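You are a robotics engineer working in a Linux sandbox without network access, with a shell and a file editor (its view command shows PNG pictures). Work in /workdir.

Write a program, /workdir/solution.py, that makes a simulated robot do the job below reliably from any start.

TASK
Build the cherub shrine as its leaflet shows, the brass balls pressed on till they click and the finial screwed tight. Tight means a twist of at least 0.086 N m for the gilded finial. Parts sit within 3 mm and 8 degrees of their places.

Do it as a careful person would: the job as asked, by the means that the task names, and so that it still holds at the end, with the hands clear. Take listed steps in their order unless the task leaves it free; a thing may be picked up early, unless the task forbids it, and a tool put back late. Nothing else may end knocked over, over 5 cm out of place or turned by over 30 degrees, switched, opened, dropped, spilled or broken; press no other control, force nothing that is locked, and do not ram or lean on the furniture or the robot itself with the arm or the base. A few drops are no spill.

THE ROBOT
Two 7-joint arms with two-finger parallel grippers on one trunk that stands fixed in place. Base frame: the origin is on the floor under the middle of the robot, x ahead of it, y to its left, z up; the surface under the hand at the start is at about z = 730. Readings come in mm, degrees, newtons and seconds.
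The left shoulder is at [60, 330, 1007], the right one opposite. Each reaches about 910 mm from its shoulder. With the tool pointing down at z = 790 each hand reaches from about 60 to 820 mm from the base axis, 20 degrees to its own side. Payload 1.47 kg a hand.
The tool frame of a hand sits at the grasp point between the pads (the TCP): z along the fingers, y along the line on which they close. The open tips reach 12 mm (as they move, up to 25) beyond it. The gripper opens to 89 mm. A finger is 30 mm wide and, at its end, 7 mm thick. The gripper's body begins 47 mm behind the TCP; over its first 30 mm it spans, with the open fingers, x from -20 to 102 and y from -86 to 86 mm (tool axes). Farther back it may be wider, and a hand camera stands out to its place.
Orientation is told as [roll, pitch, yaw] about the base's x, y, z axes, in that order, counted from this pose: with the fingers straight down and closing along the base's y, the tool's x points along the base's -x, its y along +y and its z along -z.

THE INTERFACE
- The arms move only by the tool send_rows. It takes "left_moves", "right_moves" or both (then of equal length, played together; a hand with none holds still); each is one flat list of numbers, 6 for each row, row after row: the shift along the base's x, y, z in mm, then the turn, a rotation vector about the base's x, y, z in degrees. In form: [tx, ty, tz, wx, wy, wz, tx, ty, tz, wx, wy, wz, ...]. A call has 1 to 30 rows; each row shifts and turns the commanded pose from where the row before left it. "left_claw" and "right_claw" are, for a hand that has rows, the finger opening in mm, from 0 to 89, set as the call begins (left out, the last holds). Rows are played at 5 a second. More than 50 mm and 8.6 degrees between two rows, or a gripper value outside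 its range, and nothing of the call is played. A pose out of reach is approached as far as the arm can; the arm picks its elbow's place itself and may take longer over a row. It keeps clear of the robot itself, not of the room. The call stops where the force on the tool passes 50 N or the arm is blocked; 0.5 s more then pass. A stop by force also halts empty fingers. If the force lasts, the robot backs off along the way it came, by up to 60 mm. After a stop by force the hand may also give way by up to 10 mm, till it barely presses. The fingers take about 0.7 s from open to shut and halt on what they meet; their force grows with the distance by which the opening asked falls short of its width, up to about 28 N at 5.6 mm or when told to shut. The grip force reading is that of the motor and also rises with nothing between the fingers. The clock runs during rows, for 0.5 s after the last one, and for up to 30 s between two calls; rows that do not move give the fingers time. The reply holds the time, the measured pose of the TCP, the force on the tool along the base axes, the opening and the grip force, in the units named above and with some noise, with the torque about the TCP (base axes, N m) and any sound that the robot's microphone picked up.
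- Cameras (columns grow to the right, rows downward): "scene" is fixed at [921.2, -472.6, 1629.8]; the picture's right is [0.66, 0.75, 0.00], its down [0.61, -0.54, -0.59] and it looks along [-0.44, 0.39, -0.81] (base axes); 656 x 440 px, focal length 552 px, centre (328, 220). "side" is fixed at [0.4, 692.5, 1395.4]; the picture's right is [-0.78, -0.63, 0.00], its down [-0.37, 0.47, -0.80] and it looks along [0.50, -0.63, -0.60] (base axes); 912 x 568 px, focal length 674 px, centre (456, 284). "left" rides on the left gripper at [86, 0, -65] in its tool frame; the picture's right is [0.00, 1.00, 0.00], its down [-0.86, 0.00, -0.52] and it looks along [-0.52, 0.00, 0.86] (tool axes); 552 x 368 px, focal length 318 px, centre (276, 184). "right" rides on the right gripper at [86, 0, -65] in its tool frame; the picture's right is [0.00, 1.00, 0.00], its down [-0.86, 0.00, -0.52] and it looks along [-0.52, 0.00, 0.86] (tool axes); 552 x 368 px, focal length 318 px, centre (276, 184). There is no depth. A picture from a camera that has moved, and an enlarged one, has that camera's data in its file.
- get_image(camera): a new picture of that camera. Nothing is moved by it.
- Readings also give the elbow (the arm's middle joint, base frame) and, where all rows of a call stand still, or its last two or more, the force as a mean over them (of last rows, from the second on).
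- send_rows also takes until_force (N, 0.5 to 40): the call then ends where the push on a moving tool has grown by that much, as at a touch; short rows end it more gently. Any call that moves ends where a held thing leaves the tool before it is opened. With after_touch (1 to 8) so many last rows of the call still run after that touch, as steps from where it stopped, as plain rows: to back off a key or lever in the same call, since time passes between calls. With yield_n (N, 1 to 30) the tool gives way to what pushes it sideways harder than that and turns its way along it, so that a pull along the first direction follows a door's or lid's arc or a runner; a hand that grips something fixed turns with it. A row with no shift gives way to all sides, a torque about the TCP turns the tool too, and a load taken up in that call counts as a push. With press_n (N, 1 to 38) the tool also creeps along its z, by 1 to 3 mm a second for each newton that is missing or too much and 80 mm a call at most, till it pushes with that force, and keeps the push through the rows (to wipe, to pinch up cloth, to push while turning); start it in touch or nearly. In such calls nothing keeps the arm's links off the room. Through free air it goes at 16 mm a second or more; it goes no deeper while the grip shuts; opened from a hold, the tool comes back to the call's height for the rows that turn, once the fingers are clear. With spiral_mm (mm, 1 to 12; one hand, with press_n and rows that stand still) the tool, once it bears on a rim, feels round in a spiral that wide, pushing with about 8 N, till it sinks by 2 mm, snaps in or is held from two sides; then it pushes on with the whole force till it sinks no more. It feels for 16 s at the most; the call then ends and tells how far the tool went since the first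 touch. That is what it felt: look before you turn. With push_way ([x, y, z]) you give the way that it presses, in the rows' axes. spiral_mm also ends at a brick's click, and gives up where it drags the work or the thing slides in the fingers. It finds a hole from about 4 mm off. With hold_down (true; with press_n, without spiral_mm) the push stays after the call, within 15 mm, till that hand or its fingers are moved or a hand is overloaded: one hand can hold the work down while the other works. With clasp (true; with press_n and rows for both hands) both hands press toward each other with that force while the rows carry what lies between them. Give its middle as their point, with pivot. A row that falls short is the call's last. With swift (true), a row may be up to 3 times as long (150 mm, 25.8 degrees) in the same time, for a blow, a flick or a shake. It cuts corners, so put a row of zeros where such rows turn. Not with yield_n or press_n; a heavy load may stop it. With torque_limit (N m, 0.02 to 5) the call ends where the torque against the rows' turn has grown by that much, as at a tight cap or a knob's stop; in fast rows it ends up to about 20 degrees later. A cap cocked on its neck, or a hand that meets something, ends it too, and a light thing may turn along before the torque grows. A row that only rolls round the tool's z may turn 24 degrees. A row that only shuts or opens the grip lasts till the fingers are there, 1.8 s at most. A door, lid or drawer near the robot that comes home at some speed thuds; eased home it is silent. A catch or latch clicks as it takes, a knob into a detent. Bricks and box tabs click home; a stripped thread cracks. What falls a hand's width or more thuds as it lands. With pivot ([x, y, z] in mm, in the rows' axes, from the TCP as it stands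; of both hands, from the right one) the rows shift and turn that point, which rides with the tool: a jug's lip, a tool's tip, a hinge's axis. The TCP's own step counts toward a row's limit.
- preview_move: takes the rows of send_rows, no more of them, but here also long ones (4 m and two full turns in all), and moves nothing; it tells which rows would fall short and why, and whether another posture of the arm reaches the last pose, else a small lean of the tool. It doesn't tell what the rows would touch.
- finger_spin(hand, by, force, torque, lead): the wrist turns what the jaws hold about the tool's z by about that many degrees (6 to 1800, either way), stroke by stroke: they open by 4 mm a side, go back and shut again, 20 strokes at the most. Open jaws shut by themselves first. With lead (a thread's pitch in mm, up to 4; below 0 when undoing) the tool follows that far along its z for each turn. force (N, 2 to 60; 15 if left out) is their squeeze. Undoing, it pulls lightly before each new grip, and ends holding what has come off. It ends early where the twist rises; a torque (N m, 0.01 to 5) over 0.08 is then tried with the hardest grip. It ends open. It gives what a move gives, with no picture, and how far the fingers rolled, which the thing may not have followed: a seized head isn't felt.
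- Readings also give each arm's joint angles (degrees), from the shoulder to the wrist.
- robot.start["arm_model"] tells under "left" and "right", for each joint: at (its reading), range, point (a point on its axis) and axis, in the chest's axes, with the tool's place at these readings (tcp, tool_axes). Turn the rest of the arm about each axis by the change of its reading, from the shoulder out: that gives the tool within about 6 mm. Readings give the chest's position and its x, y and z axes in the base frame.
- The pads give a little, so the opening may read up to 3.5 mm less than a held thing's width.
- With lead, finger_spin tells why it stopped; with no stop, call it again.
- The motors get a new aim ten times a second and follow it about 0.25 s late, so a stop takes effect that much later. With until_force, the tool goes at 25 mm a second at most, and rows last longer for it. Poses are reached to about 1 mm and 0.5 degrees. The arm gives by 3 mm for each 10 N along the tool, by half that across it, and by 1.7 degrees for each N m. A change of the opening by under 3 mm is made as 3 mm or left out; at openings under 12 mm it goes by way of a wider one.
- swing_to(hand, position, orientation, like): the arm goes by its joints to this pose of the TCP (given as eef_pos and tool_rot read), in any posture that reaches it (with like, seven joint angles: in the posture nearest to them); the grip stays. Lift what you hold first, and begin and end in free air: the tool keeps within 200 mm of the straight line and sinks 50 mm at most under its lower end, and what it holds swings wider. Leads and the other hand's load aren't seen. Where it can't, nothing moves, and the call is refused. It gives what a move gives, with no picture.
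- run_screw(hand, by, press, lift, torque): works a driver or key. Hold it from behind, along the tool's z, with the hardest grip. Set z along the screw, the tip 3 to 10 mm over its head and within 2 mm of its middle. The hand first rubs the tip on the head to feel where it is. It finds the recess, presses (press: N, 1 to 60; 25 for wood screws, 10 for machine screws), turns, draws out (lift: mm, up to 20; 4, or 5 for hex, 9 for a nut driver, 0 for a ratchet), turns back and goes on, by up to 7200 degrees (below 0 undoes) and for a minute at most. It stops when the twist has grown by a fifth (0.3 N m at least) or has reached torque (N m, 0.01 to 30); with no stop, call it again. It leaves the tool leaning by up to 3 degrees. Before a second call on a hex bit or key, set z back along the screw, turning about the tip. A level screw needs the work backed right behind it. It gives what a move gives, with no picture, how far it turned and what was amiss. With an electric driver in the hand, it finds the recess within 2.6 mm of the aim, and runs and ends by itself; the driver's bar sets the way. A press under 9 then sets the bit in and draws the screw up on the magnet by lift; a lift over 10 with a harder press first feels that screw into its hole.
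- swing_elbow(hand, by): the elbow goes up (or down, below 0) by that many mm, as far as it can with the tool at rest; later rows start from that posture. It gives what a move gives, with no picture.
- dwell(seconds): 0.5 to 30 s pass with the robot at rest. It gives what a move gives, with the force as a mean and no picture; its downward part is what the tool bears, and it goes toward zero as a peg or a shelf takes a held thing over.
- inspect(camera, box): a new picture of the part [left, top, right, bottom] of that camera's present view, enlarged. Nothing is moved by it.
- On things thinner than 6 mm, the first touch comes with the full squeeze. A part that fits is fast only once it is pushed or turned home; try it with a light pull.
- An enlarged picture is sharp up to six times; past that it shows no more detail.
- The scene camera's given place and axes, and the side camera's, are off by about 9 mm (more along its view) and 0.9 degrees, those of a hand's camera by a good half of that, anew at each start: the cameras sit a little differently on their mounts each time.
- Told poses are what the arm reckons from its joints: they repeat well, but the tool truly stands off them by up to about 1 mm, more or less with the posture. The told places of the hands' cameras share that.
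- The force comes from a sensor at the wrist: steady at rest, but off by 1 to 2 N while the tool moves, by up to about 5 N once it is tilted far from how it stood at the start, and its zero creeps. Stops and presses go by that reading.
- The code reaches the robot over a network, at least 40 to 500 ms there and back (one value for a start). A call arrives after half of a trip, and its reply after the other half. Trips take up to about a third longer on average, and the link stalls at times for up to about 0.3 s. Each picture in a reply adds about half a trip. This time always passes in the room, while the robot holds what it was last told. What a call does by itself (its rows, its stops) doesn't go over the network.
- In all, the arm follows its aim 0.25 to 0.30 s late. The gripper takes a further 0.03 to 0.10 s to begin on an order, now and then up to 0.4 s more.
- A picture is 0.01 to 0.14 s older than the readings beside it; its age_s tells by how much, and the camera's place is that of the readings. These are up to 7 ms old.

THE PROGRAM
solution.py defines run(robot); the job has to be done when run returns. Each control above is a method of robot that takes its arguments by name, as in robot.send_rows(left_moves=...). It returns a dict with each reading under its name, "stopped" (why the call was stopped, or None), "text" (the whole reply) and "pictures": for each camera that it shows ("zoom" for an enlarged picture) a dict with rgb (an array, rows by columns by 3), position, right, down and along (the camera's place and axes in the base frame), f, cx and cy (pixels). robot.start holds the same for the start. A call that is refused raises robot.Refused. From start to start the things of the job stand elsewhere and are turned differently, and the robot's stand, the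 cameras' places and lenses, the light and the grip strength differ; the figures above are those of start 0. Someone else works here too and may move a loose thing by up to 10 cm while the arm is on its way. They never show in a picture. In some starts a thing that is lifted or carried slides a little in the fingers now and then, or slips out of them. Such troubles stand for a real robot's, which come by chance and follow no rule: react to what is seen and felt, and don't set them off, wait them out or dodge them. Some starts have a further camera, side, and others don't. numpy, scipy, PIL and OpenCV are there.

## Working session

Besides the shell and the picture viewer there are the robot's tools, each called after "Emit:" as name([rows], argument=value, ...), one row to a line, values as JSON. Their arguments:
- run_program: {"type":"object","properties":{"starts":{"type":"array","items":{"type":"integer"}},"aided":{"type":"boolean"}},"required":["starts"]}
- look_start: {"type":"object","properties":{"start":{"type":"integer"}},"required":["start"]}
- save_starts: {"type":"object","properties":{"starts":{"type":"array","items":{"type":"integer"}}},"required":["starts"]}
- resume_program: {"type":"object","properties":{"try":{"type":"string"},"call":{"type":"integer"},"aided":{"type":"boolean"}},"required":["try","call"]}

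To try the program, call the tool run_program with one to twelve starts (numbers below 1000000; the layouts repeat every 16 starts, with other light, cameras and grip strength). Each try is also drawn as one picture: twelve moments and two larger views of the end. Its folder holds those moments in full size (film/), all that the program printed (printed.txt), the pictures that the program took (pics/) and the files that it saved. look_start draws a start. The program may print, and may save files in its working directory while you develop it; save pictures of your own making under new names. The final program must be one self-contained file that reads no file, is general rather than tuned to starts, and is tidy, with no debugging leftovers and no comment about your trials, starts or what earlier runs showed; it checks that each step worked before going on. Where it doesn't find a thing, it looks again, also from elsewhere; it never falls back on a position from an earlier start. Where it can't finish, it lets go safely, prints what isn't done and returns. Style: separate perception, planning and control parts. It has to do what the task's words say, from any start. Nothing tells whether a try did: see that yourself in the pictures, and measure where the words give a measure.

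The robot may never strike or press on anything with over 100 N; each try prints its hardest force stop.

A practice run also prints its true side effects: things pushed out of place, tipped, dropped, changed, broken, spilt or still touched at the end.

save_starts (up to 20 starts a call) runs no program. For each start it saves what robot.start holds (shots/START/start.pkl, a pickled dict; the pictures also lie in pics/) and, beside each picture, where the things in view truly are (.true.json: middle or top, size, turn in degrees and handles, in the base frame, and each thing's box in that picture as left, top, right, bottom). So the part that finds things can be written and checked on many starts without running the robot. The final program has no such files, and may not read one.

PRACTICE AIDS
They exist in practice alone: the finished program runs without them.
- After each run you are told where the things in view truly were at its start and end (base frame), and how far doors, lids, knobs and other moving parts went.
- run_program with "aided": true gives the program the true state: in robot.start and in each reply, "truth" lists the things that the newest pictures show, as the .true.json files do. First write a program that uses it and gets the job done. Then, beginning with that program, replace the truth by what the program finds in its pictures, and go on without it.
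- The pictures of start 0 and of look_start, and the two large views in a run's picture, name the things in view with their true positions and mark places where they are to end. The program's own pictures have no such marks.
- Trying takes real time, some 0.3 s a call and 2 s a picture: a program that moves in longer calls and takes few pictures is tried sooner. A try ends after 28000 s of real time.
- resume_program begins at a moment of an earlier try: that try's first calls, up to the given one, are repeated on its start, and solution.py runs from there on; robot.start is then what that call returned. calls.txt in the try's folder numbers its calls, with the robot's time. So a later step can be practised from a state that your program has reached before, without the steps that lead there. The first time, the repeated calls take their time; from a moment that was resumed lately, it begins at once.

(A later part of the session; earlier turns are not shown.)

```bash
cd /workdir; cat src/37_tumble.py src/75_look.py
```

```text
# ---------------------------------------------------------------------------
# Perception: finding a part that has fallen and may lean on anything
# ---------------------------------------------------------------------------

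DIRECTIONS = 8


@lru_cache(maxsize=None)
def samples_of(shape, count=70):
    """Points on a shape's surface and on its sharp edges, both told from its middle; then the
    surface's normals, the edges' directions and the normals of each edge's two faces."""
    points = np.random.default_rng(0).uniform(shape.low - 1, shape.high + 1, (20000, 3))
    points = points[abs(shape.distance(points) - 0.6) < 0.4]
    chosen = [points[0]]
    while len(chosen) < count:
        chosen.append(points[length(points[:, None] - chosen).min(1).argmax()])
    slopes = [shape.distance(chosen + step) - shape.distance(chosen - step) for step in 0.2 * np.eye(3)]
    edges = shape.edges[shape.sharp]
    run = np.r_[0, np.cumsum(length(edges[:, 1] - edges[:, 0]))]
    share, index = np.modf(np.interp((np.arange(count) + 0.5) * run[-1] / count, run, range(len(run))))
    starts, ends, first, second = edges[index.astype(int)].transpose(1, 0, 2)
    return np.array([chosen - shape.middle, starts + share[:, None] * (ends - starts) - shape.middle,
                     unit(np.transpose(slopes)), unit(ends - starts), first, second], np.float32)


class Space:
    """The distance to the known bodies, on a grid over the table round a point."""

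    CELL = 4.0

    def __init__(self, bodies, centre, radius):
        self.centre, self.low = centre, np.r_[centre[:2] - radius, TABLE_HEIGHT - 4 * self.CELL]
        size = (np.array([2 * radius, 2 * radius, 200]) / self.CELL).astype(int)
        self.grid = self.low + self.CELL * np.moveaxis(np.indices(size), 0, -1)
        self.room = np.reshape([distance_to(bodies, slab.reshape(-1, 3)) for slab in self.grid], size)

    def distance(self, points):
        cells = np.moveaxis((points - self.low) / self.CELL + 0.5, -1, 0).astype(int)
        return self.room.take(np.ravel_multi_index(cells, self.room.shape, mode="clip"))


class Clues:
    """What a view shows of a kind's colour and of edges, less what the scene's bodies account for."""

    def __init__(self, kind, view, scene, space):
        self.view, self.size, self.pixel = view, view.rgb.shape[:2], view.pixel_size(space.centre)
        self.depths = self._depths(space)
        self.colour, self.edges = self._sharp = self._colour(kind, scene), self._edges(scene)

    def _cells(self, pixels):
        columns, rows = np.moveaxis(pixels + 0.5, -1, 0).astype(int)
        return np.ravel_multi_index((rows, columns), self.size, mode="clip")

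    def _depths(self, space):
        """How far each pixel sees."""
        skin = space.grid[abs(space.room + space.CELL / 2) <= space.CELL / 2]
        depths = np.full(self.size, 1e4, np.float32)
        np.minimum.at(depths.ravel(), self._cells(self.view.project(skin)), length(skin - self.view.eye))
        depths = ndimage.minimum_filter(depths, int(1.3 * space.CELL / self.pixel) + 1)
        depths[Carving.cover(self.view, []) > 0] = depths[[0, -1]] = depths[:, [0, -1]] = 0
        return depths

    def _colour(self, kind, scene):
        """From 1 where a pixel speaks for the part to -1 where it shows the bare bench."""
        pixels = np.indices(self.size)[::-1].reshape(2, -1).T

        def over(body):
            return body.distance(self.view.on_level(pixels, body.bounds[1][2] - 1), 0).reshape(self.size) == 0

        def behind(bodies):
            return Carving.cover(self.view, bodies) > 0

        def has(colour):
            return colours_of(self.view) >> COLOURS.index(colour) & 1 > 0

        others = scene.hiders([scene.board])
        alike = [body for body in others if body is not scene.stands
                 and (body.kind.colour in (kind.colour, "print", "gilded") or kind.colour == "gilded")]
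        cases = [np.where(over(scene.board), has("board"), has("table")), behind(alike) | ~over(scene.table),
                 has(kind.colour), behind(others)]
        return np.select(cases, [-1, 0, 1, -0.3], 0.6 * (kind in FLAT)).astype(np.float32)

    def _edges(self, scene):
        """For each direction, how clearly each pixel has an unknown edge."""
        unknown = np.ones(self.size, bool)
        for body in scene.bodies([scene.wall]):
            trace = Trace(body, self.view, scene.hiders([body]), int(6 * body.shape.radius))
            unknown.ravel()[self._cells(self.view.project(transform(body.pose, trace.points)))] = False
        unknown = ndimage.distance_transform_edt(unknown) > 1 + 1.5 / self.pixel
        across, down, faint = slopes_of(self.view, 1.0)
        powers = np.float32([length(across * np.sin(angle) - down * np.cos(angle)) ** 2
                             for angle in np.arange(DIRECTIONS) * np.pi / DIRECTIONS])
        return unknown * np.maximum(powers - 4 * np.roll(powers, DIRECTIONS // 2, 0), 0) / (powers + faint ** 2)

    def blur(self, spread):
        """Lets the clues count from so far off."""
        def blurred(image, times):
            return cv2.GaussianBlur(image, (0, 0), times * spread / self.pixel)

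        self.colour = blurred(self._sharp[0], 0.5)
        self.edges = np.array([blurred(edges, 1) - blurred(edges, 3) for edges in self._sharp[1]])
        self.edges *= np.hypot(spread / self.pixel, 1.5)

    def colour_at(self, points):
        return self.colour.take(self._cells(self.view.project(points)))

    def rate(self, points, marks, normals, ways, first, second):
        """How well each of many poses of a part is borne out, given its samples at each."""
        def dot(one, other):
            return np.einsum("...i,...i", one, other)

        def seen(places):
            sights, pixels = self.view.eye - places, self.view.project(places)
            cells, depths = self._cells(pixels), np.sqrt(dot(sights, sights))
            return pixels, cells, sights * ((depths < self.depths.take(cells) + 5) / depths)[..., None]

        _, cells, sights = seen(points)
        colour = 3 * np.maximum(dot(normals, sights), 0) * self.colour.take(cells)
        pixels, cells, sights = seen(marks)
        angles = np.angle((self.view.project(marks + ways) - pixels) @ (1, 1j))
        cells += np.rint(angles * DIRECTIONS / np.pi).astype(int) % DIRECTIONS * self.depths.size
        edges = (np.maximum(dot(first, sights), dot(second, sights)) > 0) * self.edges.take(cells)
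        return (colour + edges).mean(1)


def tumbled(kind, views, scene, centre, radius, count=4000):
    """Poses in which a part that touches the scene would account for the views, with scores, the best first.

    Many random poses are each improved by small random steps, and ever fewer of them are kept.
    """
    shape, random = kind.shape, np.random.default_rng(0)
    space = Space(scene.bodies(), centre, radius + shape.radius)
    clues = [Clues(kind, view, scene, space) for view in views]

    def rated(turns, places):
        samples = samples_of(shape)[:, None] @ turns.transpose(0, 2, 1)
        samples[:2] += places[:, None]
        gaps = space.distance(samples[:2]).min((0, 2))
        misfit = np.maximum(np.maximum(gaps, -2 * gaps) - 4, 0)
        return np.mean([clue.rate(*samples) for clue in clues], 0) - 0.03 * misfit

    places = space.grid[(space.room > 1) & (space.room < 4 + 0.7 * shape.radius)]
    places = places[length((places - centre)[:, :2]) < radius]
    odds = np.exp(4 * np.mean([clue.colour_at(places) for clue in clues], 0, float))
    turns, places = Rotation.random(count, random).as_matrix(), random.choice(places, count, p=odds / odds.sum())
    for stage, spread in enumerate(np.geomspace(1 + shape.radius / 12, 1.2, 4)):
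        for clue in clues:
            clue.blur(spread)
        scores = rated(turns, places)
        for _ in range(10 * 2 ** stage):
            spins, steps = spread * random.normal(size=(2, len(places), 3)) * random.exponential(size=(2, len(places), 1))
            tried = Rotation.from_rotvec(2.5 * spins / shape.radius).as_matrix() @ turns
            rivals = rated(tried, places + steps)
            better = rivals > scores
            turns[better], places[better], scores[better] = tried[better], (places + steps)[better], rivals[better]
        best = np.argsort(-scores)[:len(scores) // 4]
        turns, places, scores = turns[best], places[best], scores[best]
    poses = np.tile(np.eye(4), (len(places), 1, 1))
    poses[:, :3, :3], poses[:, :3, 3] = turns, places - turns @ shape.middle
    return [(score, Thing(shape, pose, kind)) for score, pose in zip(scores, poses)]


def find_fallen(kind, views, scene, centre, radius, least):
    """A part in whatever pose within a radius of a point; None if no pose scores the `least`."""
    def best_of(things):
        reach = 1.5 + kind.shape.radius / 50
        slack = np.repeat([reach, np.degrees(3 * reach / kind.shape.radius)], 3)
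        best = max((fit(thing, views, slack, reach, scene.hiders()) for thing in things), key=lambda fit: fit.evidence)
        return Thing(kind.shape, best.pose, kind, best.support)

    proposed, guesses = tumbled(kind, views, scene, centre, radius) if views else [], []
    for score, thing in proposed:
        if score > max(0.5 * proposed[0][0], least) and not any(map(thing.is_like, guesses)):
            guesses.append(thing)
    if not guesses:
        return None
    thing = best_of(guesses[:6])
    heart = kind.shape.middle + samples_of(kind.shape)[0].mean(0)
    flips = [0 * UP, *180 * np.eye(3), *[share * TOOTH * UP for share in (0.25, 0.5, 0.75) if kind is COG]]
    for _ in range(2):
        thing = best_of([thing.at(thing.pose @ turned(np.eye(4), flip, heart)) for flip in flips])
    return scene.at_rest(thing)
# ---------------------------------------------------------------------------
# Control: getting about and looking for things
# ---------------------------------------------------------------------------

QUARTERS = [(left, top, left + 288, top + 192) for top in (0, 176) for left in (0, 264)]
ROUND_THE_BOARD = [(-110, 120), (-110, 360), (130, 360), (110, 120),
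                   (110, -120), (110, -330), (-110, -330), (-110, -120)]
ROUND_THE_TABLE = [(0, -240), (-100, -480), (130, -480), (200, -220), (0, 0), (-150, 0),
                   (200, 0), (200, 240), (0, 240), (0, 420)]
SURVEY_DISTANCES = (400, 330, 470)


class Workplace:
    """The two hands and what they know of the scene. One hand works at a time while the other rests.

    `studied` are the parts that have been seen from close by, and `strayed` are the kinds
    of which a part may lie anyhow.
    """

    def __init__(self, robot):
        link = Link(robot)
        self.hands = {hand.arm: hand for hand in (Hand(link, "left"), Hand(link, "right"))}
        self.scene, self.vain_hunts, self.studied, self.strayed = None, 0, set(), set()

    def obstacles(self, hand):
        """What is in a hand's way. While a large part is missing, that could stand anywhere."""
        unknown = [Body(HEADROOM, self.scene.board.pose)] if self.missing(LARGE) else []
        return self.scene.bodies() + unknown + robot_bodies(hand.arm, self.hands)

    def other(self, hand):
        return next(other for other in self.hands.values() if other is not hand)

    def travel(self, hand, goal):
        other, bodies = self.other(hand), self.obstacles(hand)
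        if not other.resting:
            bodies += [other.arm.body(other.reading("joint angles")), *([other.part] if other.held else [])]
        poses = route(hand.arm, hand.reading("joint angles"), goal, load_balls(hand.gap, hand.held), bodies)
        if poses is None:
            hand.arm.shun(goal)
            raise NoWay(f"the {hand.side} arm has no clear way")
        for pose in poses:
            hand.swing(pose)

    def park(self, hand):
        if not hand.resting:
            self.travel(hand, hand.arm.rest)

    def go(self, hand, goal):
        self.park(self.other(hand))
        if length(hand.way_to(goal)) > 2:
            self.travel(hand, goal)
            hand.settle()

    def get_ready(self):
        """Calibrates the cameras on the fingers and finds the bench."""
        ahead, down = [], []
        for hand in self.hands.values():
            hand.swing(shift(400, 170 * hand.arm.outward, 1180) @ DOWN @ turn(y=-40))
        for hand in self.hands.values():
            shots = []
            for gap, box in ((60, (96, 128, 456, 368)), (25, (141, 188, 411, 368))):
                hand.set_gap(gap)
                shots.append((hand.view(box), hand.gap))
            hand.mount = camera_mount(shots)
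            ahead.append(hand.view())
        for x, y, z in ((330, 170, 1180), (380, 260, 1230), (300, 120, 1250)):
            for hand in self.hands.values():
                hand.slide(shift(x, y * hand.arm.outward, z) @ DOWN, claw=15)
                hand.settle()
                down.append(hand.view())
                hand.cast = down[-1].cast = colour_cast(down[-1])
            self.scene = find_bench(down, ahead)
            if self.scene:
                return
        raise Setback("the board and the leaflet aren't in sight")

    def look_at(self, point, distance, earlier=(), apart=0):
        """Points a free hand's camera at a point, from further off if need be, and gives that hand or None."""
        free = [hand for hand in self.hands.values() if not hand.held]
        for further in (0, 60, 130):
            options = [viewpoint(hand.arm, hand.reading("joint angles"), point, distance + further,
                                 self.obstacles(hand), earlier, apart) for hand in free]
            hand, (cost, tool) = min(zip(free, options), key=lambda pair: pair[1][0] + 3 * pair[0].resting)
            if np.isfinite(cost):
                self.go(hand, tool)
                return hand
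        return None

    def look_round(self, point, distance, detail=None):
        """Views of a point from three sides. Those of a `detail` are enlarged and further apart."""
        views = []
        for gap in (85, 50, 15):
            if hand := self.look_at(point, distance, [view.eye for view in views], 60 if detail else 30):
                hand.set_gap(15 if detail else gap)  # So the fingers don't always hide the same places.
                views.append(hand.close_up(detail.corners) if detail else hand.view())
        return views

    def study(self, thing):
        """Makes sure how a loose part lies. If it isn't there, it is forgotten."""
        views = self.look_round(thing.middle, 150 + 1.5 * thing.shape.radius, thing)
        self.scene.loose.remove(thing)
        if seen := self.scene.identify(thing, views, least=0.46 - 0.06 * self.vain_hunts):
            self.scene.loose.append(seen)
            self.studied.add(seen)
        return seen

    def show(self, hand):
        """The other hand's view of the part in a hand, told in the holder's frame."""
        other = self.other(hand)
        holding, looking = showing(hand.arm, hand.reading("joint angles"), hand.held)
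        self.go(hand, holding)
        other.set_gap(70)
        self.travel(other, looking)
        other.settle()
        view = other.close_up(np.r_[hand.part.corners, [transform(hand.tool, -20 * UP)]])
        return view.from_tool(inverse(hand.tool) @ view.pose)

    def survey(self, stations, distance):
        views = []
        for station in stations:
            if hand := self.look_at(transform(self.scene.board.pose, (*station, 0)), distance):
                views += map(hand.view, QUARTERS)
        for view in views:
            view.doubt = 0.6
        self.scene.take_stock(views, self.scene.board.middle, 800)

    def search(self, thing, radius):
        """Forgets a thing and looks closely at what lies round its place."""
        scene = self.scene
        if thing in scene.loose:
            scene.loose.remove(thing)
        centre, known = np.r_[thing.middle[:2], LEVELS[1] + 0.5 * thing.shape.radius], list(scene.loose)
        views = self.look_round(centre, 170 + 0.8 * radius + 1.5 * thing.shape.radius)
        scene.take_stock(views, centre, radius)
        for found in [part for part in scene.loose if part.kind in self.strayed and part not in known]:
            self.study(found)
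        for kind in self.missing(self.strayed):
            if found := find_fallen(kind, views, scene, centre, radius, least=0.1):
                scene.loose.append(found)
                self.study(found)

    def surplus(self):
        return self.scene.surplus([hand.held for hand in self.hands.values() if hand.held])

    def missing(self, kinds):
        surplus = self.surplus()
        return [kind for kind in kinds if surplus[kind] < 0]

    def review(self):
        """While parts are missing, looks closely at what may have been mistaken or passed over."""
        visited = []
        while -self.surplus() and len(visited) < 7:
            surplus = self.surplus()
            colours = {kind.colour for kind in -surplus}
            large = self.missing(LARGE)
            suspects = [thing for thing in self.scene.loose if thing.support < (0.7 if surplus[thing.kind] > 0 else 0.36)]
            suspects.sort(key=lambda thing: thing.support)
            suspects[2:2] = [doubt for doubt in self.scene.doubts
                             if doubt.kind.colour in colours or large and doubt.kind in LARGE][:3]
            suspects = [thing for thing in suspects if all(length(thing.middle - place) > 25 for place in visited)]
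            if not suspects:
                break
            visited.append(suspects[0].middle)
            self.search(suspects[0], 50)

    def find_again(self, thing):
        """Finds a thing that has been moved or dropped."""
        if thing.kind is not PLINTH:
            self.strayed.add(thing.kind)
            self.search(thing, 170)
            self.review()
        elif not any(self.scene.find_shrine(self.look_round(thing.middle, distance)) for distance in (400, 480)):
            raise Setback("the shrine is nowhere to be seen", thing)

    def hunt(self, kind):
        """Goes over the table till a part of a kind is known."""
        def is_known():
            return any(thing.kind is kind for thing in (*self.scene.loose, *self.scene.shrine[:1]))

        for stations in (ROUND_THE_BOARD, ROUND_THE_TABLE):
            self.survey(stations, SURVEY_DISTANCES[self.vain_hunts])
            self.review()
            if not -self.surplus():
                break
        for station in ROUND_THE_TABLE:
            if not is_known() and kind is not PLINTH:
                self.strayed.add(kind)
                self.search(Thing(kind.shape, self.scene.board.pose @ shift(*station), kind), 170)
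        if not is_known():
            self.vain_hunts += 1
            raise Setback(f"no {kind.name} is to be seen")
        self.vain_hunts = 0
```

```bash
cd /workdir; cat src/80_job.py
```

```text
# ---------------------------------------------------------------------------
# Control: taking and seating the parts, and the job as a whole
# ---------------------------------------------------------------------------

HOVER = 3.0
ENTERED = {step.kind: 0.35 * step.kind.engagement for step in STEPS} | {BALL: 4.5, WING: 9, FINIAL: 8.5}
PRESSES = (27, 38, 38, 38)
TIGHTENING = 0.11
LEAST_SCREWING = 1000
MOST_SETBACKS = 10


class Builder(Workplace):
    """Carries out the leaflet's steps.

    `setbacks` counts those of the present step, and `unchecked` is its part while that has been
    let go in its seat but hasn't been seen to sit there.
    """

    def __init__(self, robot):
        super().__init__(robot)
        self.setbacks, self.unchecked, self.faults = 0, None, []

    def planner(self, part, holder=None, seat=None):
        planner = Planner(self.scene, list(self.hands), part.kind, seat)
        if holder:
            planner.holding(holder.arm, part, replace(holder.grasp, tool=inverse(holder.held.pose)))
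        return planner

    def pick(self, hand, move):
        thing, scene, name = move.thing, self.scene, move.thing.kind.name
        hand.set_gap(min(hand.gap, move.grasp.opening))
        self.go(hand, hand.beside(move.pick, back=STANDOFF))
        hand.set_gap(move.grasp.opening)
        view, hiders = hand.close_up(thing.corners), scene.hiders([thing])
        seen, result = recognise([thing], [view], hiders, 2)
        if seen.support < 0.3 and result.extent > thing.shape.radius:
            raise Setback(f"the {name} isn't where it was", thing)
        if thing.kind in (BALL, CUP, CANDLE, DECK) and thing not in self.studied:
            rival, _ = recognise([seen.reversed()], [view], hiders, 2)
            if seen.support < max(rival.support - 0.08, 0.5 * (thing.kind is BALL)):
                raise Setback(f"the {name} needed a closer look", None if self.study(thing) else thing)
        tool = min(equivalents(seen) @ move.grasp.tool, key=lambda tool: length(turn_between(tool, move.pick)))
        hand.take(seen, move.grasp, tool, lost=thing)
        scene.loose.remove(thing)
        dangling = move.grasp.rough or move.grasp.cost >= MAKESHIFT
        self.lift(hand, scene.sunk(seen), further=dangling * seen.shape.radius)

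    def lift(self, hand, sunk=0, further=0):
        tool = hand.tool
        hand.slide(shift(z=sunk + 3) @ tool, hand.beside(tool, up=sunk + LIFT + further), pace=7)

    def check_hold(self, hand):
        """Measures how the part sits between the fingers."""
        view = hand.close_up(hand.part.corners).from_tool(hand.mount, fingers(hand.gap))
        result = fit_slid(hand.held, view, hand.gap, anyhow=self.setbacks % 2)
        if result.support > 0.25:
            hand.held = hand.held.at(result.pose)

    def check_face(self, hand):
        """Has the other hand measure how a flat part sits between the fingers, if it can get there."""
        if edge_on(hand.held):
            with suppress(NoWay):
                result = fit_face(hand.held, self.show(hand), hand.gap)
                if result.support > 0.25:
                    hand.held = hand.held.at(result.pose)

    def set_down(self, hand, move):
        self.check_face(hand)
        self.go(hand, hand.beside(move.place, up=STAND_DEPTH + LIFT))
        self.check_hold(hand)
        above = shift(z=6) @ tool_for(hand.held, move.goal.at(move.place @ inverse(move.grasp.tool)), move.place)
        if self.scene.room(above, load_balls(hand.gap)) < 0:
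            above = shift(z=6) @ move.place
        hand.slide(above, until_force=8)
        hand.must_be_at(above)
        hand.lower(9, 2.5)
        self.scene.loose.append(move.goal)
        hand.let_go()
        hand.back_off()

    def hand_over(self, giver, move):
        """Holds the part up for the other hand to take."""
        taker = self.other(giver)
        self.check_face(giver)
        self.go(giver, move.place)
        self.check_hold(giver)
        if not giver.part.is_like(move.goal):
            raise Setback(f"the {giver.held.kind.name} has turned in the fingers")
        taker.set_gap(move.taken.opening + 10)
        self.travel(taker, giver.part.pose @ move.taken.tool @ shift(z=-HANDOVER_STANDOFF))
        taker.settle()
        part = giver.part
        views = [hand.close_up(part.corners) for hand in (giver, taker)]
        for view in views:
            view.hiders = fingers(giver.gap, giver.tool) + fingers(taker.gap, taker.tool)
        part = part.at(fit(part, views, [2, 2, 2, 5, 5, 5], 4).pose)
        taker.take(part, move.taken, part.pose @ move.taken.tool)
        giver.let_go()
        giver.slide(giver.beside(giver.tool, back=HANDOVER_STANDOFF))

    def vantage(self, hand, above, step):
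        """A pose that shows the shrine well, and the foot of a dark part against the bright board."""
        scene, rated = self.scene, []
        hosts = [scene.shrine[number] for number in {0, step.host} if not STEPS[number].kind.round]
        for tool in vantages(hand.arm, above, load_balls(hand.gap, hand.held), self.obstacles(hand)):
            view = hand.view_at(tool, hand.lens)
            merit = 1
            if step.kind in (CASE, PANEL, MEDALLION):
                foot = np.unique(transform(tool, hand.held.foot), axis=0)
                foot = foot[length(foot - view.eye).argsort()[:2]]
                foot = np.linspace(*foot, 5)
                backdrop = np.linspace(foot, view.on_level(view.project(foot), LEVELS[1]), 15).reshape(-1, 3)
                merit = 0.5 + distance_to([scene.leaflet, *scene.shrine], backdrop).min() / 20
            merit = min(merit, *[firmness(host, view, scene.hiders([host]), above[:3, 3]) / 15 for host in hosts])
            if merit >= 1:
                return tool
            rated.append((merit, tool))
        return max(rated, key=lambda pair: pair[0])[1]

    def aim(self, hand, step, near):
        """Measures the part and its seat, and brings the one close above the other."""
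        scene, kind = self.scene, step.kind
        self.check_face(hand)
        self.go(hand, self.vantage(hand, hand.beside(near, up=kind.engagement + LIFT), step))
        views = [hand.view()]
        if not scene.follow_host(0, views, (1, 4)):
            raise Setback("the shrine isn't where it was", scene.shrine[0])
        self.check_hold(hand)
        if step.host:
            views.append(hand.close_up(scene.seat(step).foot + kind.engagement * UP, 40))
            scene.follow_host(step.host, views, (1, 3))
        home = tool_for(hand.held, scene.target(step), near)
        if scene.room(shift(z=kind.engagement + HOVER) @ home, load_balls(hand.gap)) < 0:
            raise Setback(f"the {kind.name} has slid too far in the fingers")
        if length(hand.way_to(hand.beside(home, up=kind.engagement + LIFT))[:3]) > 20:
            self.travel(hand, hand.beside(home, up=kind.engagement + LIFT))
        hand.slide(shift(z=kind.engagement + 9) @ home, pace=8)
        hand.settle()
        close = hand.close_up(np.r_[hand.part.foot, scene.seat(step).foot + kind.engagement * UP], 30)
        close.doubt = 0
        hand.held = hand.held.at(fit_held(hand.held, close.from_tool(hand.mount, fingers(hand.gap)), hand.gap, 0.3).pose)
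        scene.follow_host(step.host, [*views, close], (0.6,))

    def peck(self, hand, home, rub):
        """Lowers the part till it touches, lets a chamfer guide it, and gives its height over its seat."""
        kind = hand.held.kind

        def height():
            return -hand.way_to(home)[2]

        hand.lower(height() + 1.5, 7 if kind.round else 3)
        landing = height()
        if landing > ENTERED[kind] if kind.round else 2.5 < landing < kind.engagement - 3.5:
            hand.push_down(5, rows=5, give=1)
            if ENTERED[kind] < height() < landing - 1.5:
                hand.lower(height() + 1.5, 7)
        if rub and height() > ENTERED[kind]:
            hand.feel_round()
        return height()

    def insert(self, hand, step, near):
        """Lowers the part into its seat, trying further and further aside whenever it lands on the rim.

        A part that sits firmly in the fingers is at last rubbed round on the rim.
        """
        kind = step.kind
        home = tool_for(hand.held, self.scene.target(step), near)
        eye, foot = (hand.tool @ hand.mount)[:3, 3], hand.part.foot
        sight = foot[length(foot - eye).argmin()] - eye
        flat = edge_on(hand.held)
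        correction, asides = np.zeros(2), 3 if flat or kind in LARGE else 7
        numbers = (0, 0, *(np.arange(asides) + asides * self.setbacks) % 21 + 1, 0)
        for count, number in enumerate(numbers, 1):
            aside = 0.45 * np.sqrt(number) * np.exp(2.4j * number)
            offset = correction + (aside.real, aside.imag)
            hand.align(shift(*offset, kind.engagement + HOVER) @ home)
            height = self.peck(hand, home, rub=count == len(numbers) and kind in (DECK, CASE, MEDALLION))
            if height < ENTERED[kind]:
                return
            if not flat:  # One camera can't tell distances well, so a miss in height is one along its line of sight.
                correction = np.clip(height - kind.engagement, -4 if kind.round else -1, 4) * sight[:2] / sight[2]
            hand.slide(shift(z=max(kind.engagement - height, 0) + HOVER + 1) @ hand.tool, pace=3)
        raise Setback(f"the {kind.name} doesn't go into its seat")

    def press_on(self, hand, ball):
        """Presses a ball down with the shut fingertips, harder each time, and tells whether it has clicked."""
        tool = hand.tool
        touching = shift(*ball.middle - transform(tool, (tip_reach(0) + 10) * UP)) @ tool
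        hand.slide(tool @ shift(z=-20), shift(z=3) @ touching, pace=8)
        hand.set_gap(0)
        for force in PRESSES:
            hand.push_down(force)
            if length(hand.way_to(touching)[:2]) > 7:  # The fingertips are sliding off.
                break
            hand.push_down(1)
            sounds = " ".join(hand.link.heard)
            if sounds.rfind("snap") > sounds.rfind("pop"):
                return True
        return False

    def screw_on(self, hand):
        """Spins the finial down and tells whether it has come tight. If it binds early, it is started anew."""
        rolled = 0
        for _ in range(7):
            reply = hand.link.call("finger_spin", hand=hand.side, by=1440, torque=TIGHTENING, lead=1)
            rolled += reply["fingers rolled"]
            if "torque asked for" not in (reply["stopped"] or ""):
                continue
            if rolled > LEAST_SCREWING:
                return True
            hand.link.call("finger_spin", hand=hand.side, by=-rolled - 90, lead=-1)
            rolled = 0
        return False

    def seat(self, hand, step, near):
        """Puts the part in the hand into its seat and makes it fast if it is meant to be."""
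        scene, kind = self.scene, step.kind
        self.aim(hand, step, near)
        free_force = hand.reading("force")
        hand.link.heard.clear()
        self.insert(hand, step, near)
        hand.ease(free_force)
        part = hand.part
        tight = kind is FINIAL and self.screw_on(hand)
        self.unchecked = part
        hand.let_go()
        clicked = kind is BALL and self.press_on(hand, part)
        hand.back_off()
        seat = scene.seat(step, part)
        if tight or clicked:
            self.accept(seat)
        elif kind not in (BALL, FINIAL) and (seen := scene.glance_at(seat, hand.close_up(seat.corners))):
            self.accept(seen)

    def check_seat(self, step):
        """Looks from all round at the part that has been let go in its seat."""
        scene, kind, seat = self.scene, step.kind, self.scene.seat(step)
        views = self.look_round(seat.middle, 190 + 1.5 * seat.shape.radius)
        for host in sorted({0, step.host}):
            scene.follow_host(host, views, (1, 4))
        seat, self.unchecked = scene.seat(step, self.unchecked), None
        part = scene.examine(seat, views)
        if part.support < 0.3:
            raise Setback(f"the {kind.name} isn't in its seat", seat)
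        if length(part.middle - seat.middle) > (1.8 if kind is BALL else 3.5) or part.angle_to(seat.pose) > 7:
            scene.loose.append(part)
            raise Setback(f"the {kind.name} hasn't gone home")
        if kind is FINIAL:
            self.faults.append("tightening the finial")
        self.accept(part)

    def accept(self, part):
        self.scene.shrine.append(part)
        self.setbacks, self.unchecked = 0, None

    def lay_down(self, hand):
        """Lowers the part in the hand onto a free place, anyhow, and gives it as it was let go."""
        tool = self.planner(hand.part, hand).laying(hand.arm, hand.tool, hand.held)
        if tool is None:
            raise Setback(f"there is no room to put the {hand.held.kind.name} down")
        self.go(hand, hand.beside(tool, up=STAND_DEPTH + LIFT))
        hand.slide(shift(z=15) @ tool, pace=8, until_force=4)
        hand.lower(25, 2.5)
        part = hand.part
        hand.let_go()
        hand.back_off()
        return part

    def put_aside(self, hand):
        """Gets rid of the part in the hand, if possible so that it stays as it is set down, and gives it."""
        part = hand.part
        move = self.planner(part, hand).move_aside(part, {STANDING, *part.kind.rests} - {ON_ITS_TIP, UPENDED})
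        if np.isinf(move.cost):
            return self.lay_down(hand)
        self.set_down(hand, move)
        return move.goal

    def make_way(self, part, holder):
        """Moves a part that has no way to its seat into the open, and gives it to be looked at anew."""
        if any(arm.shunned for arm in self.hands):
            for arm in self.hands:
                arm.shunned.clear()
        elif holder:
            return self.put_aside(holder)
        elif part in self.studied and np.isfinite((move := self.planner(part).rough_pick(part)).cost):
            self.pick(self.hands[move.arm], move)
            return self.lay_down(self.hands[move.arm])
        return None if holder else part

    def secure(self, part):
        """Stands a part up on a free place, and tells whether there was a way to."""
        move = self.planner(part).move_aside(part, [STANDING])
        if np.isfinite(move.cost):
            self.pick(self.hands[move.arm], move)
            self.set_down(self.hands[move.arm], move)
        return np.isfinite(move.cost)

    def advance(self, step, parts, holder=None):
        """Brings one of the parts into the step's seat, or one move nearer to it."""
        scene = self.scene
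        if step.kind is WING and len(parts) == 2 and not self.surplus()[WING]:
            parts = [one_of_pair(scene, list(self.hands), parts)]
        planner = self.planner(parts[0], holder, scene.target(step))
        move = planner.first_move(parts)
        if np.isinf(move.cost):
            part = parts[self.setbacks % len(parts)]
            raise Setback(f"there was no way to bring the {step.kind.name} to its seat", self.make_way(part, holder))
        hand = self.hands[move.arm]
        if not holder:
            self.pick(hand, move)
        if move.goal is planner.seat:
            self.seat(hand, step, move.place)
        elif move.taken:
            self.hand_over(hand, move)
        else:
            self.set_down(hand, move)

    def do(self, step):
        """Does what is next for a step."""
        if self.unchecked:
            return self.check_seat(step)
        for hand in self.hands.values():
            if hand.held:
                return self.advance(step, [hand.part], hand) if hand.held.kind is step.kind else self.put_aside(hand)
        for kind in self.missing(LARGE):
            return self.hunt(kind)
        loose = self.scene.loose
        unclear = [part for part in loose if part.kind is BALL and not part.upright and part not in self.studied]
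        if any(self.secure(part) for part in self.scene.at_the_brink() if part not in unclear):
            return None
        if unclear:
            return self.study(unclear[0]) or self.find_again(unclear[0])
        parts = [part for part in loose if part.kind is step.kind]
        return self.advance(step, parts) if parts else self.hunt(step.kind)

    def get_clear(self, lost=None):
        """Takes a hand that is in among the things back into free air."""
        for hand in self.hands.values():
            other = self.other(hand)
            further = [thing for thing in (lost, other.held and other.part) if thing]
            if self.scene.room(hand.tool, load_balls(hand.gap, hand.held), further) < 12:
                if hand.held:
                    self.lift(hand)
                else:
                    hand.set_gap(hand.gap + 8)
                    hand.back_off()

    def recover(self, setback):
        """Gets ready to go on after a setback. A part that keeps giving trouble is put down and looked at anew."""
        self.get_clear(setback.lost)
        if setback.lost:
            self.find_again(setback.lost)
        elif isinstance(setback, Bump):
            self.survey(ROUND_THE_BOARD, SURVEY_DISTANCES[0])
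        for hand in self.hands.values():
            if hand.held and STANDING in hand.held.kind.rests and self.setbacks % 3 == 0:
                part = self.put_aside(hand)
                if part.kind is not MEDALLION:  # Its faces look alike.
                    self.find_again(part)

    def build(self):
        setback = None
        while (done := len(self.scene.shrine)) < len(STEPS):
            try:
                if setback:
                    self.recover(setback)
                setback = None
                self.do(STEPS[done])
            except Setback as trouble:
                print(f"Step {done}: {trouble}.")
                setback, self.setbacks = trouble, self.setbacks + 1
                if self.setbacks > MOST_SETBACKS or self.vain_hunts == len(SURVEY_DISTANCES):
                    return

    def finish(self):
        """Empties the hands and takes them away."""
        for _ in range(4):
            try:
                self.get_clear()
                for hand in sorted(self.hands.values(), key=lambda hand: not hand.held):
                    if hand.held:
                        self.put_aside(hand)
                    self.park(hand)
                return
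            except Setback as trouble:
                print(f"While finishing: {trouble}.")


def run(robot):
    builder = Builder(robot)
    try:
        builder.get_ready()
        builder.build()
        builder.finish()
    except Setback as trouble:
        print(f"Stopped: {trouble}.")
    done = len(builder.scene.shrine) if builder.scene else 0
    undone = builder.faults + [f"seating the {step.kind.name}" for step in STEPS[max(done, 1):]]
    print(f"Not done: {', '.join(undone)}." if undone else "The shrine is built.")
```

```bash
cd /workdir; cat src/40_scene.py src/70_hand.py
```

```text
# ---------------------------------------------------------------------------
# Perception: what stands where
# ---------------------------------------------------------------------------

LEVELS = (TABLE_HEIGHT, TABLE_HEIGHT + BOARD_THICKNESS)


def camera_mount(shots):
    """Where a hand's camera truly sits on it, from pictures of its fingers at known gaps."""
    poses, weights = [], []
    for view, gap in shots:
        body = jaws(gap)
        for reach in (5, 2, 0.4):
            result = fit(body, [view.from_tool(CAMERA)], [3, 3, 3, 0.6, 0.6, 0.6], reach, count=700)
            body.pose = result.pose
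        poses.append(np.r_[result.pose[:3, 3], turn_between(np.eye(4), result.pose)])
        weights.append(result.support ** 4)
    mean = np.average(poses, 0, weights)
    return inverse(shift(*mean[:3]) @ turn(*mean[3:])) @ CAMERA


def find_bench(down, ahead):
    """The scene with its board and its leaflet, from views down and ahead; None if they don't show both."""
    carving = Carving(down, [], (100, -800), (1300, 800), 8)
    boards = proposals(carving, BOARD, LEVELS[:1], lambda points: points[:, 0] < 900, range(-20, 21, 4))
    for board in find(boards, down, [], 8, most=1):
        def behind(points):
            return (abs(transform(inverse(board.pose), points)[:, :2] - (300, 0)) < (110, 300)).all(1)

        leaflets = proposals(carving, LEAFLET, LEVELS[:1], behind, range(-120, -59, 4), least=0.15)
        for leaflet in find(leaflets, down + ahead, [], 6, most=1):
            return Scene(board, leaflet)
    return None


def edge_on(held):
    """Whether a part is flat and held by its faces, so that the hand's own camera sees just its edge."""
    return held.kind in FLAT and abs(held.pose[1, 1]) > 0.9


def fit_held(held, view, gap, across, along=0.06):
    """A part's pose between the fingers, from the hand's own view in the tool's frame.

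    It may have slid by about so much `across` the fingers and `along` them. If it is seen
    edge-on, only its lean can be told, and a ball's outline tells nothing of its turn.
    """
    reach = max(across, along)
    lean = 2.5 if held.kind is CASE or held.kind is DECK and gap < 40 else 0.3
    slack = [across, 0.3, along, lean, 0.3 if held.kind is BALL else reach, lean]
    if edge_on(held):
        slack = [0, 0.3, 0, lean, 0, 0]
    return fit(held, [view], slack, reach, pivot=pad_middle(gap), count=400)


def fit_slid(held, view, gap, anyhow):
    """The pose of a part that may have slid in the fingers.

    One camera hardly tells a slide across them from one along them. The second is the likelier
    for all but small shifts, unless the part is suspected to have slid `anyhow`.
    """
    best, wide = (fit_held(held, view, gap, across) for across in (1, 5))
    if wide.support > best.support + 0.02:
        best = wide
    along, pad = fit_held(held, view, gap, 0.06, 6), pad_middle(gap)
    shifted = length(transform(best.pose @ inverse(held.pose), pad) - pad) > 1.3
    if along.support > best.support + (-0.05 if shifted else 0.15):
        best = along
    free = fit_held(held.at(best.pose), view, gap, 4, 4)
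    return free if free.support > best.support + (0.04 if anyhow else 0.25) else best


def fit_face(held, view, gap):
    """A flat part's pose between the fingers, from a view of its face that shows them too."""
    hand = fit(jaws(gap), [view], [1.5, 1.5, 1.5, 0.3, 0.3, 0.3], 3, [held], count=700)
    view = view.from_tool(inverse(hand.pose) @ view.pose, fingers(gap))
    fits = [fit(held.at(shift(z=slide) @ held.pose), [view], [6, 0, 6, 0, 8, 0], reach, pivot=pad_middle(gap))
            for slide, reach in ((0, 2), (0, 6), (0, 12), (8, 5), (16, 5))]
    return max(fits, key=lambda result: result.support)


class Scene:
    """The bench, the loose parts, and the shrine: its plinth and the parts seated so far.

    `doubts` are places where something was seen but not recognised.
    """

    def __init__(self, board, leaflet):
        self.board, self.leaflet = board, leaflet
        self.table, self.stands, self.wall = (Body(shape, board.pose) for shape in (TABLE, STANDS, WALL))
        self.loose, self.shrine, self.doubts = [], [], []

    def bodies(self, without=()):
        bodies = (self.table, self.board, self.stands, self.wall, self.leaflet, *self.shrine, *self.loose)
        return [body for body in bodies if body not in without]

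    def hiders(self, without=()):
        return self.bodies((self.table, self.wall, *without))

    def room(self, tool, balls, further=()):
        """How near balls that ride on the tool come to the scene's bodies and any further ones."""
        return clearance(carried_balls(tool[None], balls), [*self.bodies(), *further], 25)[0]

    def seat(self, step, like=None):
        """The step's part as it is to sit on the shrine; a round one is turned `like` a given part."""
        host = step.host if step.host < len(self.shrine) else 0
        pose = self.shrine[host].pose @ inverse(STEPS[host].seat) @ step.seat
        if like and step.kind.round:
            pose = pose @ turn(z=yaw_of(like.pose) - yaw_of(pose))
        return Thing(step.kind.shape, pose, step.kind)

    def target(self, step):
        """The step's part as it is to be let go."""
        seat = self.seat(step)
        return seat.at(shift(z=step.drop) @ seat.pose)

    def sunk(self, thing):
        """How far a part has to be lifted before it is free to move sideways."""
        seats = [self.seat(step) for step in STEPS[len(self.shrine):] if step.kind is thing.kind]
        at_seat = any(length((seat.middle - thing.middle)[:2]) < 10 for seat in seats)
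        return thing.kind.engagement if at_seat else STAND_DEPTH

    def at_the_brink(self):
        """The round parts that lie on the board where they might roll off it."""
        return [thing for thing in self.loose if thing.kind.round and not thing.upright
                and thing.middle[2] > LEVELS[1] + 5
                and (abs(transform(inverse(self.board.pose), thing.middle)) > BOARD.shape.high - 15)[:2].any()]

    def surplus(self, held=()):
        """For each kind, how many more of it are known than the steps to come need."""
        counts = Counter(thing.kind for thing in (*self.loose, *held))
        counts.subtract(step.kind for step in STEPS[len(self.shrine):])
        return counts

    def move_host(self, host, pose):
        """Gives a part of the shrine a new pose and takes along what it carries."""
        motion = pose @ inverse(self.shrine[host].pose)
        self.shrine = [part.at(motion @ part.pose) if host in (0, number, STEPS[number].host) else part
                       for number, part in enumerate(self.shrine)]

    def follow_host(self, host, views, reaches):
        """Fits a part of the shrine anew and tells whether it is there."""
        thing = self.shrine[host]
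        fits = [fit(thing, views, [reach, reach, 0, 0, 0, reach / 2], reach, self.hiders([thing]), count=500)
                for reach in reaches]
        best = max(fits, key=lambda result: result.support)
        if best.support > 0.3:
            self.move_host(host, best.pose)
        return best.support > 0.3

    def glance_at(self, seat, view):
        """A part as it sits, if one view leaves no doubt that it is in its seat."""
        result = fit(seat, [view], [1, 1, 0, 0, 0, 1], 1.5, self.hiders())
        part = seat.at(result.pose)
        return part if result.support > 0.45 and length(part.middle - seat.middle) < 2 else None

    def examine(self, seat, views):
        """A part as views from several sides show it, in its seat or stuck above it."""
        hiders, engagement = self.hiders(), seat.kind.engagement
        home, *stuck = (fit(seat.at(shift(z=share * engagement) @ seat.pose), views, [reach] * 6, reach, hiders)
                        for share, reach in ((0, 1.5), (0, 4), (0.5, 4), (1, 4)))
        stuck = [result for result in stuck if seat.at(result.pose).middle[2] > seat.middle[2] - 1]
        best = max([home, *stuck], key=lambda result: result.support + 0.08 * (result is home))
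        return replace(seat, pose=best.pose, support=best.support)

    def find_shrine(self, views):
        """Finds the shrine again after it has been moved and tells whether that worked."""
        plinth = self.shrine[0]
        whole = Kind("shrine", "gilded", joined([part.at(inverse(plinth.pose) @ part.pose) for part in self.shrine]))
        carving = Carving(views, [self.leaflet, *self.loose], plinth.middle[:2] - 260, plinth.middle[:2] + 260, 4)
        proposed = proposals(carving, whole, LEVELS[1:], lambda points: length(points - plinth.middle) < 150,
                             yaw_of(plinth.pose) + np.arange(-48, 49, 6), least=0.2)
        proposed.append((0.4, Thing(whole.shape, plinth.pose, whole)))
        found = find(proposed, views, self.hiders(self.shrine), 5, most=1)
        if found:
            self.move_host(0, found[0].pose)
        return bool(found)

    def at_rest(self, thing):
        """A freely fitted part, levelled if it nearly lies level, and brought into touch with the scene."""
        for rest in {STANDING, UPENDED, *thing.kind.rests}:
            top = turn(*rest)[2, :3]
            if thing.kind.round:
                top[:2] = length(top[:2]) * unit(thing.pose[2, :2])
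            righting = turn_onto(thing.pose[:3, :3] @ top, UP)
            if length(righting) < min(np.degrees(2 / thing.shape.radius), 5):
                thing = thing.at(turned(thing.pose, righting, thing.middle))
        marks = thing.marks

        def misfit(lift):
            gaps = np.array([body.distance(marks + lift * UP, 10).min() for body in self.bodies()])
            return max(gaps.min(), 0) - gaps[gaps < 0].sum() + 0.5 * abs(lift)

        return thing.at(shift(z=min(np.arange(-3, 3.1, 0.25), key=misfit)) @ thing.pose)

    def identify(self, thing, views, least):
        """A roughly known part as close views from several sides show it; None if they give it too little support."""
        seen = find_fallen(thing.kind, views, self, thing.middle, 20, least=0.2)
        if thing.kind is BALL:
            seen, _ = recognise((seen or thing).look_alikes(), views, self.hiders(), 3)
        return seen if seen and seen.support > least else None

    def is_gone(self, thing, views):
        hiders = self.hiders([thing])
        _, result = recognise([thing], best_views(thing, views, hiders, 3), hiders, 2)
        return result.extent > 4 * thing.shape.radius and result.support < 0.22

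    def take_stock(self, views, centre, radius):
        """Within a radius of a point: forgets the loose parts that are gone and finds those not yet known."""
        def within(points):
            return length((points - centre)[..., :2]) < radius

        def allowed(points):
            return (within(points) & (distance_to(floors, points - 2 * UP) < 4) & (self.wall.distance(points) > 40)
                    & (distance_to(self.hiders([self.stands]), points + 4 * UP) > -2.5))

        self.loose = [thing for thing in self.loose if not (within(thing.middle) and self.is_gone(thing, views))]
        self.doubts = [doubt for doubt in self.doubts if not within(doubt.middle)]
        for kind, pose in IN_STANDS:
            guess = Thing(kind.shape, self.board.pose @ pose, kind)
            if within(guess.middle) and self.surplus()[kind] < 0 and not any(map(guess.is_like, self.loose)):
                self.loose += find([(0.38, guess)], views, self.hiders(), 4)
        floors = [self.table, self.board, *[part for part in (*self.shrine, *self.loose) if part.kind in FLOORS]]
        levels = LEVELS + tuple(part.pose[2, 3] + height for part in floors[2:] for height in FLOORS[part.kind])
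        low, high = self.table.bounds
        low, high = np.maximum(low - 80, centre - radius - 120)[:2], np.minimum(high + 80, centre + radius + 120)[:2]
        for kinds, cell, turns in ((LARGE, 4, 10), (SMALL, 2, 20)):
            surplus = self.surplus()
            kinds = [kind for kind in kinds if surplus[kind] < 0 or kind.colour == "brass" and kind in surplus]
            carving = Carving(views, [self.leaflet, *self.shrine, *self.loose], low, high, cell)
            proposed = [pair for kind in kinds
                        for pair in proposals(carving, kind, levels, allowed, range(0, 360, turns))]
            self.loose += find(proposed, views, self.hiders(), 1.25 * cell, rejected=self.doubts)
        self.doubts = [doubt for doubt in self.doubts if self.table.distance(doubt.middle[None] - 200 * UP)[0] < -40]
        plinths = [thing for thing in self.loose if thing.kind is PLINTH]
        if plinths:
            self.shrine = [max(plinths, key=lambda thing: thing.support)]
            self.loose = [thing for thing in self.loose if thing not in plinths]
# ---------------------------------------------------------------------------
# Control: one hand's moves, grip and camera
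# ---------------------------------------------------------------------------

COMPLIANCE = np.array([0.15, 0.15, 0.28])


class Setback(Exception):
    """Something didn't go as planned. `lost` is a thing that has to be found again."""

    def __init__(self, message, lost=None):
        super().__init__(message)
        self.lost = lost


class Refusal(Setback):
    """The robot would not do what it was told."""


class NoWay(Setback):
    """An arm can't get to where it is wanted."""


class Bump(Setback):
    """An arm has met something that wasn't known to be there."""


class Link:
    """The robot's controls, its newest readings and the sounds that it has heard."""

    def __init__(self, robot):
        self.robot, self.readings, self.heard = robot, dict(robot.start), []

    def call(self, control, **arguments):
        try:
            reply = getattr(self.robot, control)(**arguments)
        except self.robot.Refused as refusal:
            raise Refusal(f"{control} was refused: {refusal}") from refusal
        self.readings.update(reply)
        if reply.get("heard"):
            self.heard.append(str(reply["heard"]))
        return reply


class Hand:
    """A gripper with its camera. `held` is the part in it, in the tool's frame, and `grasp` how it is held."""

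    def __init__(self, link, side):
        self.link, self.side, self.arm = link, side, Arm(side, link.readings)
        self.lens = link.readings["pictures"][side]
        self.mount, self.cast, self.held, self.grasp = CAMERA, (0, 0), None, None

    def reading(self, name):
        return np.array(self.link.readings[f"{self.side}_{name}"], float)

    @property
    def tool(self):
        roll, pitch, yaw = self.reading("tool_rot")
        return shift(*self.reading("eef_pos")) @ turn(z=yaw) @ turn(y=pitch) @ turn(x=roll) @ DOWN

    @property
    def gap(self):
        return float(self.reading("finger_gap"))

    @property
    def resting(self):
        return length(self.way_to(self.arm.rest)) < 10

    @property
    def part(self):
        """The part in the hand, where it is now."""
        return self.held.at(self.tool @ self.held.pose)

    def _move(self, control, **arguments):
        reply = self.link.call(control, **arguments)
        if self.held and ("left the tool" in (reply["stopped"] or "") or self.gap < 0.4 * self.grasp.width):
            part, self.held = self.part, None
            self.settle()
            if self.gap > 1.5:  # The closing fingers have caught it by another part of it.
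                self.lower(60, 2)
                self.let_go()
            raise Setback(f"the {part.kind.name} slipped out of the fingers", part)
        return reply

    def play(self, rows, claw=None, **options):
        options[f"{self.side}_moves"] = np.ravel(rows).round(3).tolist()
        if claw is not None:
            options[f"{self.side}_claw"] = float(claw)
        return self._move("send_rows", **options)

    def set_gap(self, opening):
        if abs(opening - self.gap) > 2:
            self.play(np.zeros((2, 6)), min(opening, WIDEST))

    def way_to(self, goal):
        return np.r_[(goal - self.tool)[:3, 3], turn_between(self.tool, goal)]

    def slide(self, *goals, pace=15.0, **options):
        """Goes straight from pose to pose, by about `pace` mm a row."""
        poses = [self.tool, *goals]
        ways = [np.r_[(end - start)[:3, 3], turn_between(start, end)] for start, end in zip(poses, poses[1:])]
        counts = np.array([max(length(way[:3]) / pace, length(way[3:]) / 5) for way in ways])
        counts = (counts * min(1, (30 - len(ways)) / (counts.sum() + 1e-9))).astype(int) + 1
        return self.play(np.repeat(ways / counts[:, None], counts, 0), **options)

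    def must_be_at(self, tool, lost=None):
        if length(self.way_to(tool)[:3]) > 3:
            self.arm.shun(tool)
            raise Setback(f"the {self.side} hand was held up", lost)

    def align(self, tool):
        """Edges toward a pose till the held part's foot is within its play of it."""
        foot = self.held.foot
        self.slide(tool, pace=6)
        for _ in range(7):
            if length((transform(tool, foot) - transform(self.tool, foot))[:, :2]).max() < self.held.kind.play:
                break
            self.play([0.6 * self.way_to(tool)])
        self.must_be_at(tool)

    def lower(self, depth, force):
        """Goes straight down, slowly where it begins and ends, and stops at a touch."""
        count = int(min(depth, 12 + (depth - 12) / 3)) + 1
        from_end = np.minimum(np.arange(count), np.arange(count)[::-1])
        sizes = np.clip(from_end - 4, 1, 4)
        return self.play(np.outer(sizes / sizes.sum(), (0, 0, -depth, 0, 0, 0)), until_force=force)

    def push_down(self, force, rows=8, give=1.5):
        """Presses down, giving way to the sides so that the push stays straight."""
        self.play(np.zeros((rows, 6)), press_n=force, push_way=[0, 0, -1], yield_n=give)

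    def feel_round(self):
        """Goes round in a small spiral, pressing lightly, till the held part sinks."""
        self.play(np.zeros((3, 6)), press_n=8, push_way=[0, 0, -1], spiral_mm=3)

    def ease(self, free_force):
        """Gives way till the hand bears no more than it did in free air."""
        for _ in range(2):
            push = self.reading("force") - free_force
            if length(push) > 4:
                self.play([[*push * COMPLIANCE, 0, 0, 0]])

    def take(self, part, grasp, tool, lost=None):
        """Slides the open fingers over a part and shuts them on it."""
        self.slide(self.beside(tool, back=50))
        self.slide(self.beside(tool, back=30), tool @ shift(z=-10), tool, pace=4, until_force=6)
        self.must_be_at(tool, lost)
        if grasp.shallow:
            self.slide(tool @ shift(z=5), pace=0.7, until_force=2)
        self.set_gap(0)
        if grasp.rough and self.gap > 2:
            grasp = replace(grasp, width=self.gap)
        if not max(grasp.width - 4, 1) < self.gap < grasp.width + (1.3 if part.kind is BALL else 2.5):
            raise Setback(f"the fingers missed the {part.kind.name}", lost)
        pose = shift(*(inverse(self.tool) @ tool)[:3, 3] * (1, 0, 1)) @ inverse(grasp.tool)
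        if part.kind is COG:
            pose = pose @ turn(z=yaw_of(inverse(tool @ pose) @ part.pose))
        self.held, self.grasp = part.at(pose), grasp

    def let_go(self):
        self.held = None
        self.set_gap(self.grasp.opening)

    def beside(self, tool, back=0.0, up=0.0):
        """A pose behind or above another, as far as the arm reaches."""
        pose = shift(z=up) @ tool @ shift(z=-back)
        return self.arm.within_reach(pose[None])[0]

    def back_off(self):
        tool = self.tool
        self.slide(tool @ shift(z=-10), self.beside(tool, back=30), self.beside(tool, back=STANDOFF))

    def _swing(self, tool, posture):
        angles = Rotation.from_matrix((tool @ DOWN)[:3, :3]).as_euler("xyz", degrees=True)
        self._move("swing_to", hand=self.side, position=tool[:3, 3].tolist(), orientation=angles.tolist(),
                   like=posture.tolist())
        if length(self.way_to(tool)) > 8:
            self.arm.shun(tool)
            raise Bump(f"the {self.side} arm was held up on its way")

    def swing(self, goal):
        """Goes to a pose by the joints; if that is refused, feels its way along the same path by rows."""
        start, end = self.reading("joint angles"), self.arm.postures(goal[None])[0][0]
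        with suppress(Refusal):
            self._swing(goal, end)
            return
        postures = np.linspace(start, end, int(abs(end - start).max() / 12) + 2)[1:]
        for posture, tool in zip(postures, [*self.arm.tools(postures)[:-1], goal]):
            self.slide(tool, pace=5, until_force=8)
            if length(self.way_to(tool)) > 8:
                self.arm.shun(goal)
                raise NoWay(f"the {self.side} arm finds no way")
            with suppress(Refusal):
                self._swing(tool, posture)  # Brings the elbow back to where it was planned.

    def settle(self):
        self._move("dwell", seconds=0.5)

    def picture(self, box=None):
        if box is None:
            return self.link.call("get_image", camera=self.side)["pictures"][self.side]
        return self.link.call("inspect", camera=self.side, box=[float(edge) for edge in box])["pictures"]["zoom"]

    def view(self, box=None):
        picture, tool = self.picture(box), self.tool
        axes = np.column_stack([picture[axis] for axis in ("right", "down", "along")])
        tool[:3, :3] = Rotation.from_matrix(axes @ CAMERA[:3, :3].T).as_matrix()
        return self.view_at(tool, picture)

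    def view_at(self, tool, picture):
        hiders = fingers(self.gap, tool) + ([self.held.at(tool @ self.held.pose)] if self.held else [])
        return View(picture, tool @ self.mount, hiders, cast=self.cast)

    def close_up(self, points, margin=25):
        return self.view(self.box_around(points, margin))

    def box_around(self, points, margin):
        """The part of the camera's view, shaped like the whole, that shows points with a margin in pixels."""
        pixels = View(self.lens, self.tool @ self.mount).project(points)
        whole = np.array(self.lens["rgb"].shape[1::-1])
        low, high = np.clip([pixels.min(0) - margin, pixels.max(0) + margin], 0, whole)
        size = whole * np.clip(((high - low) / whole).max(), 1 / 5, 1)
        corner = np.clip((low + high - size) / 2, 0, whole - size)
        return np.r_[corner, corner + size]
```

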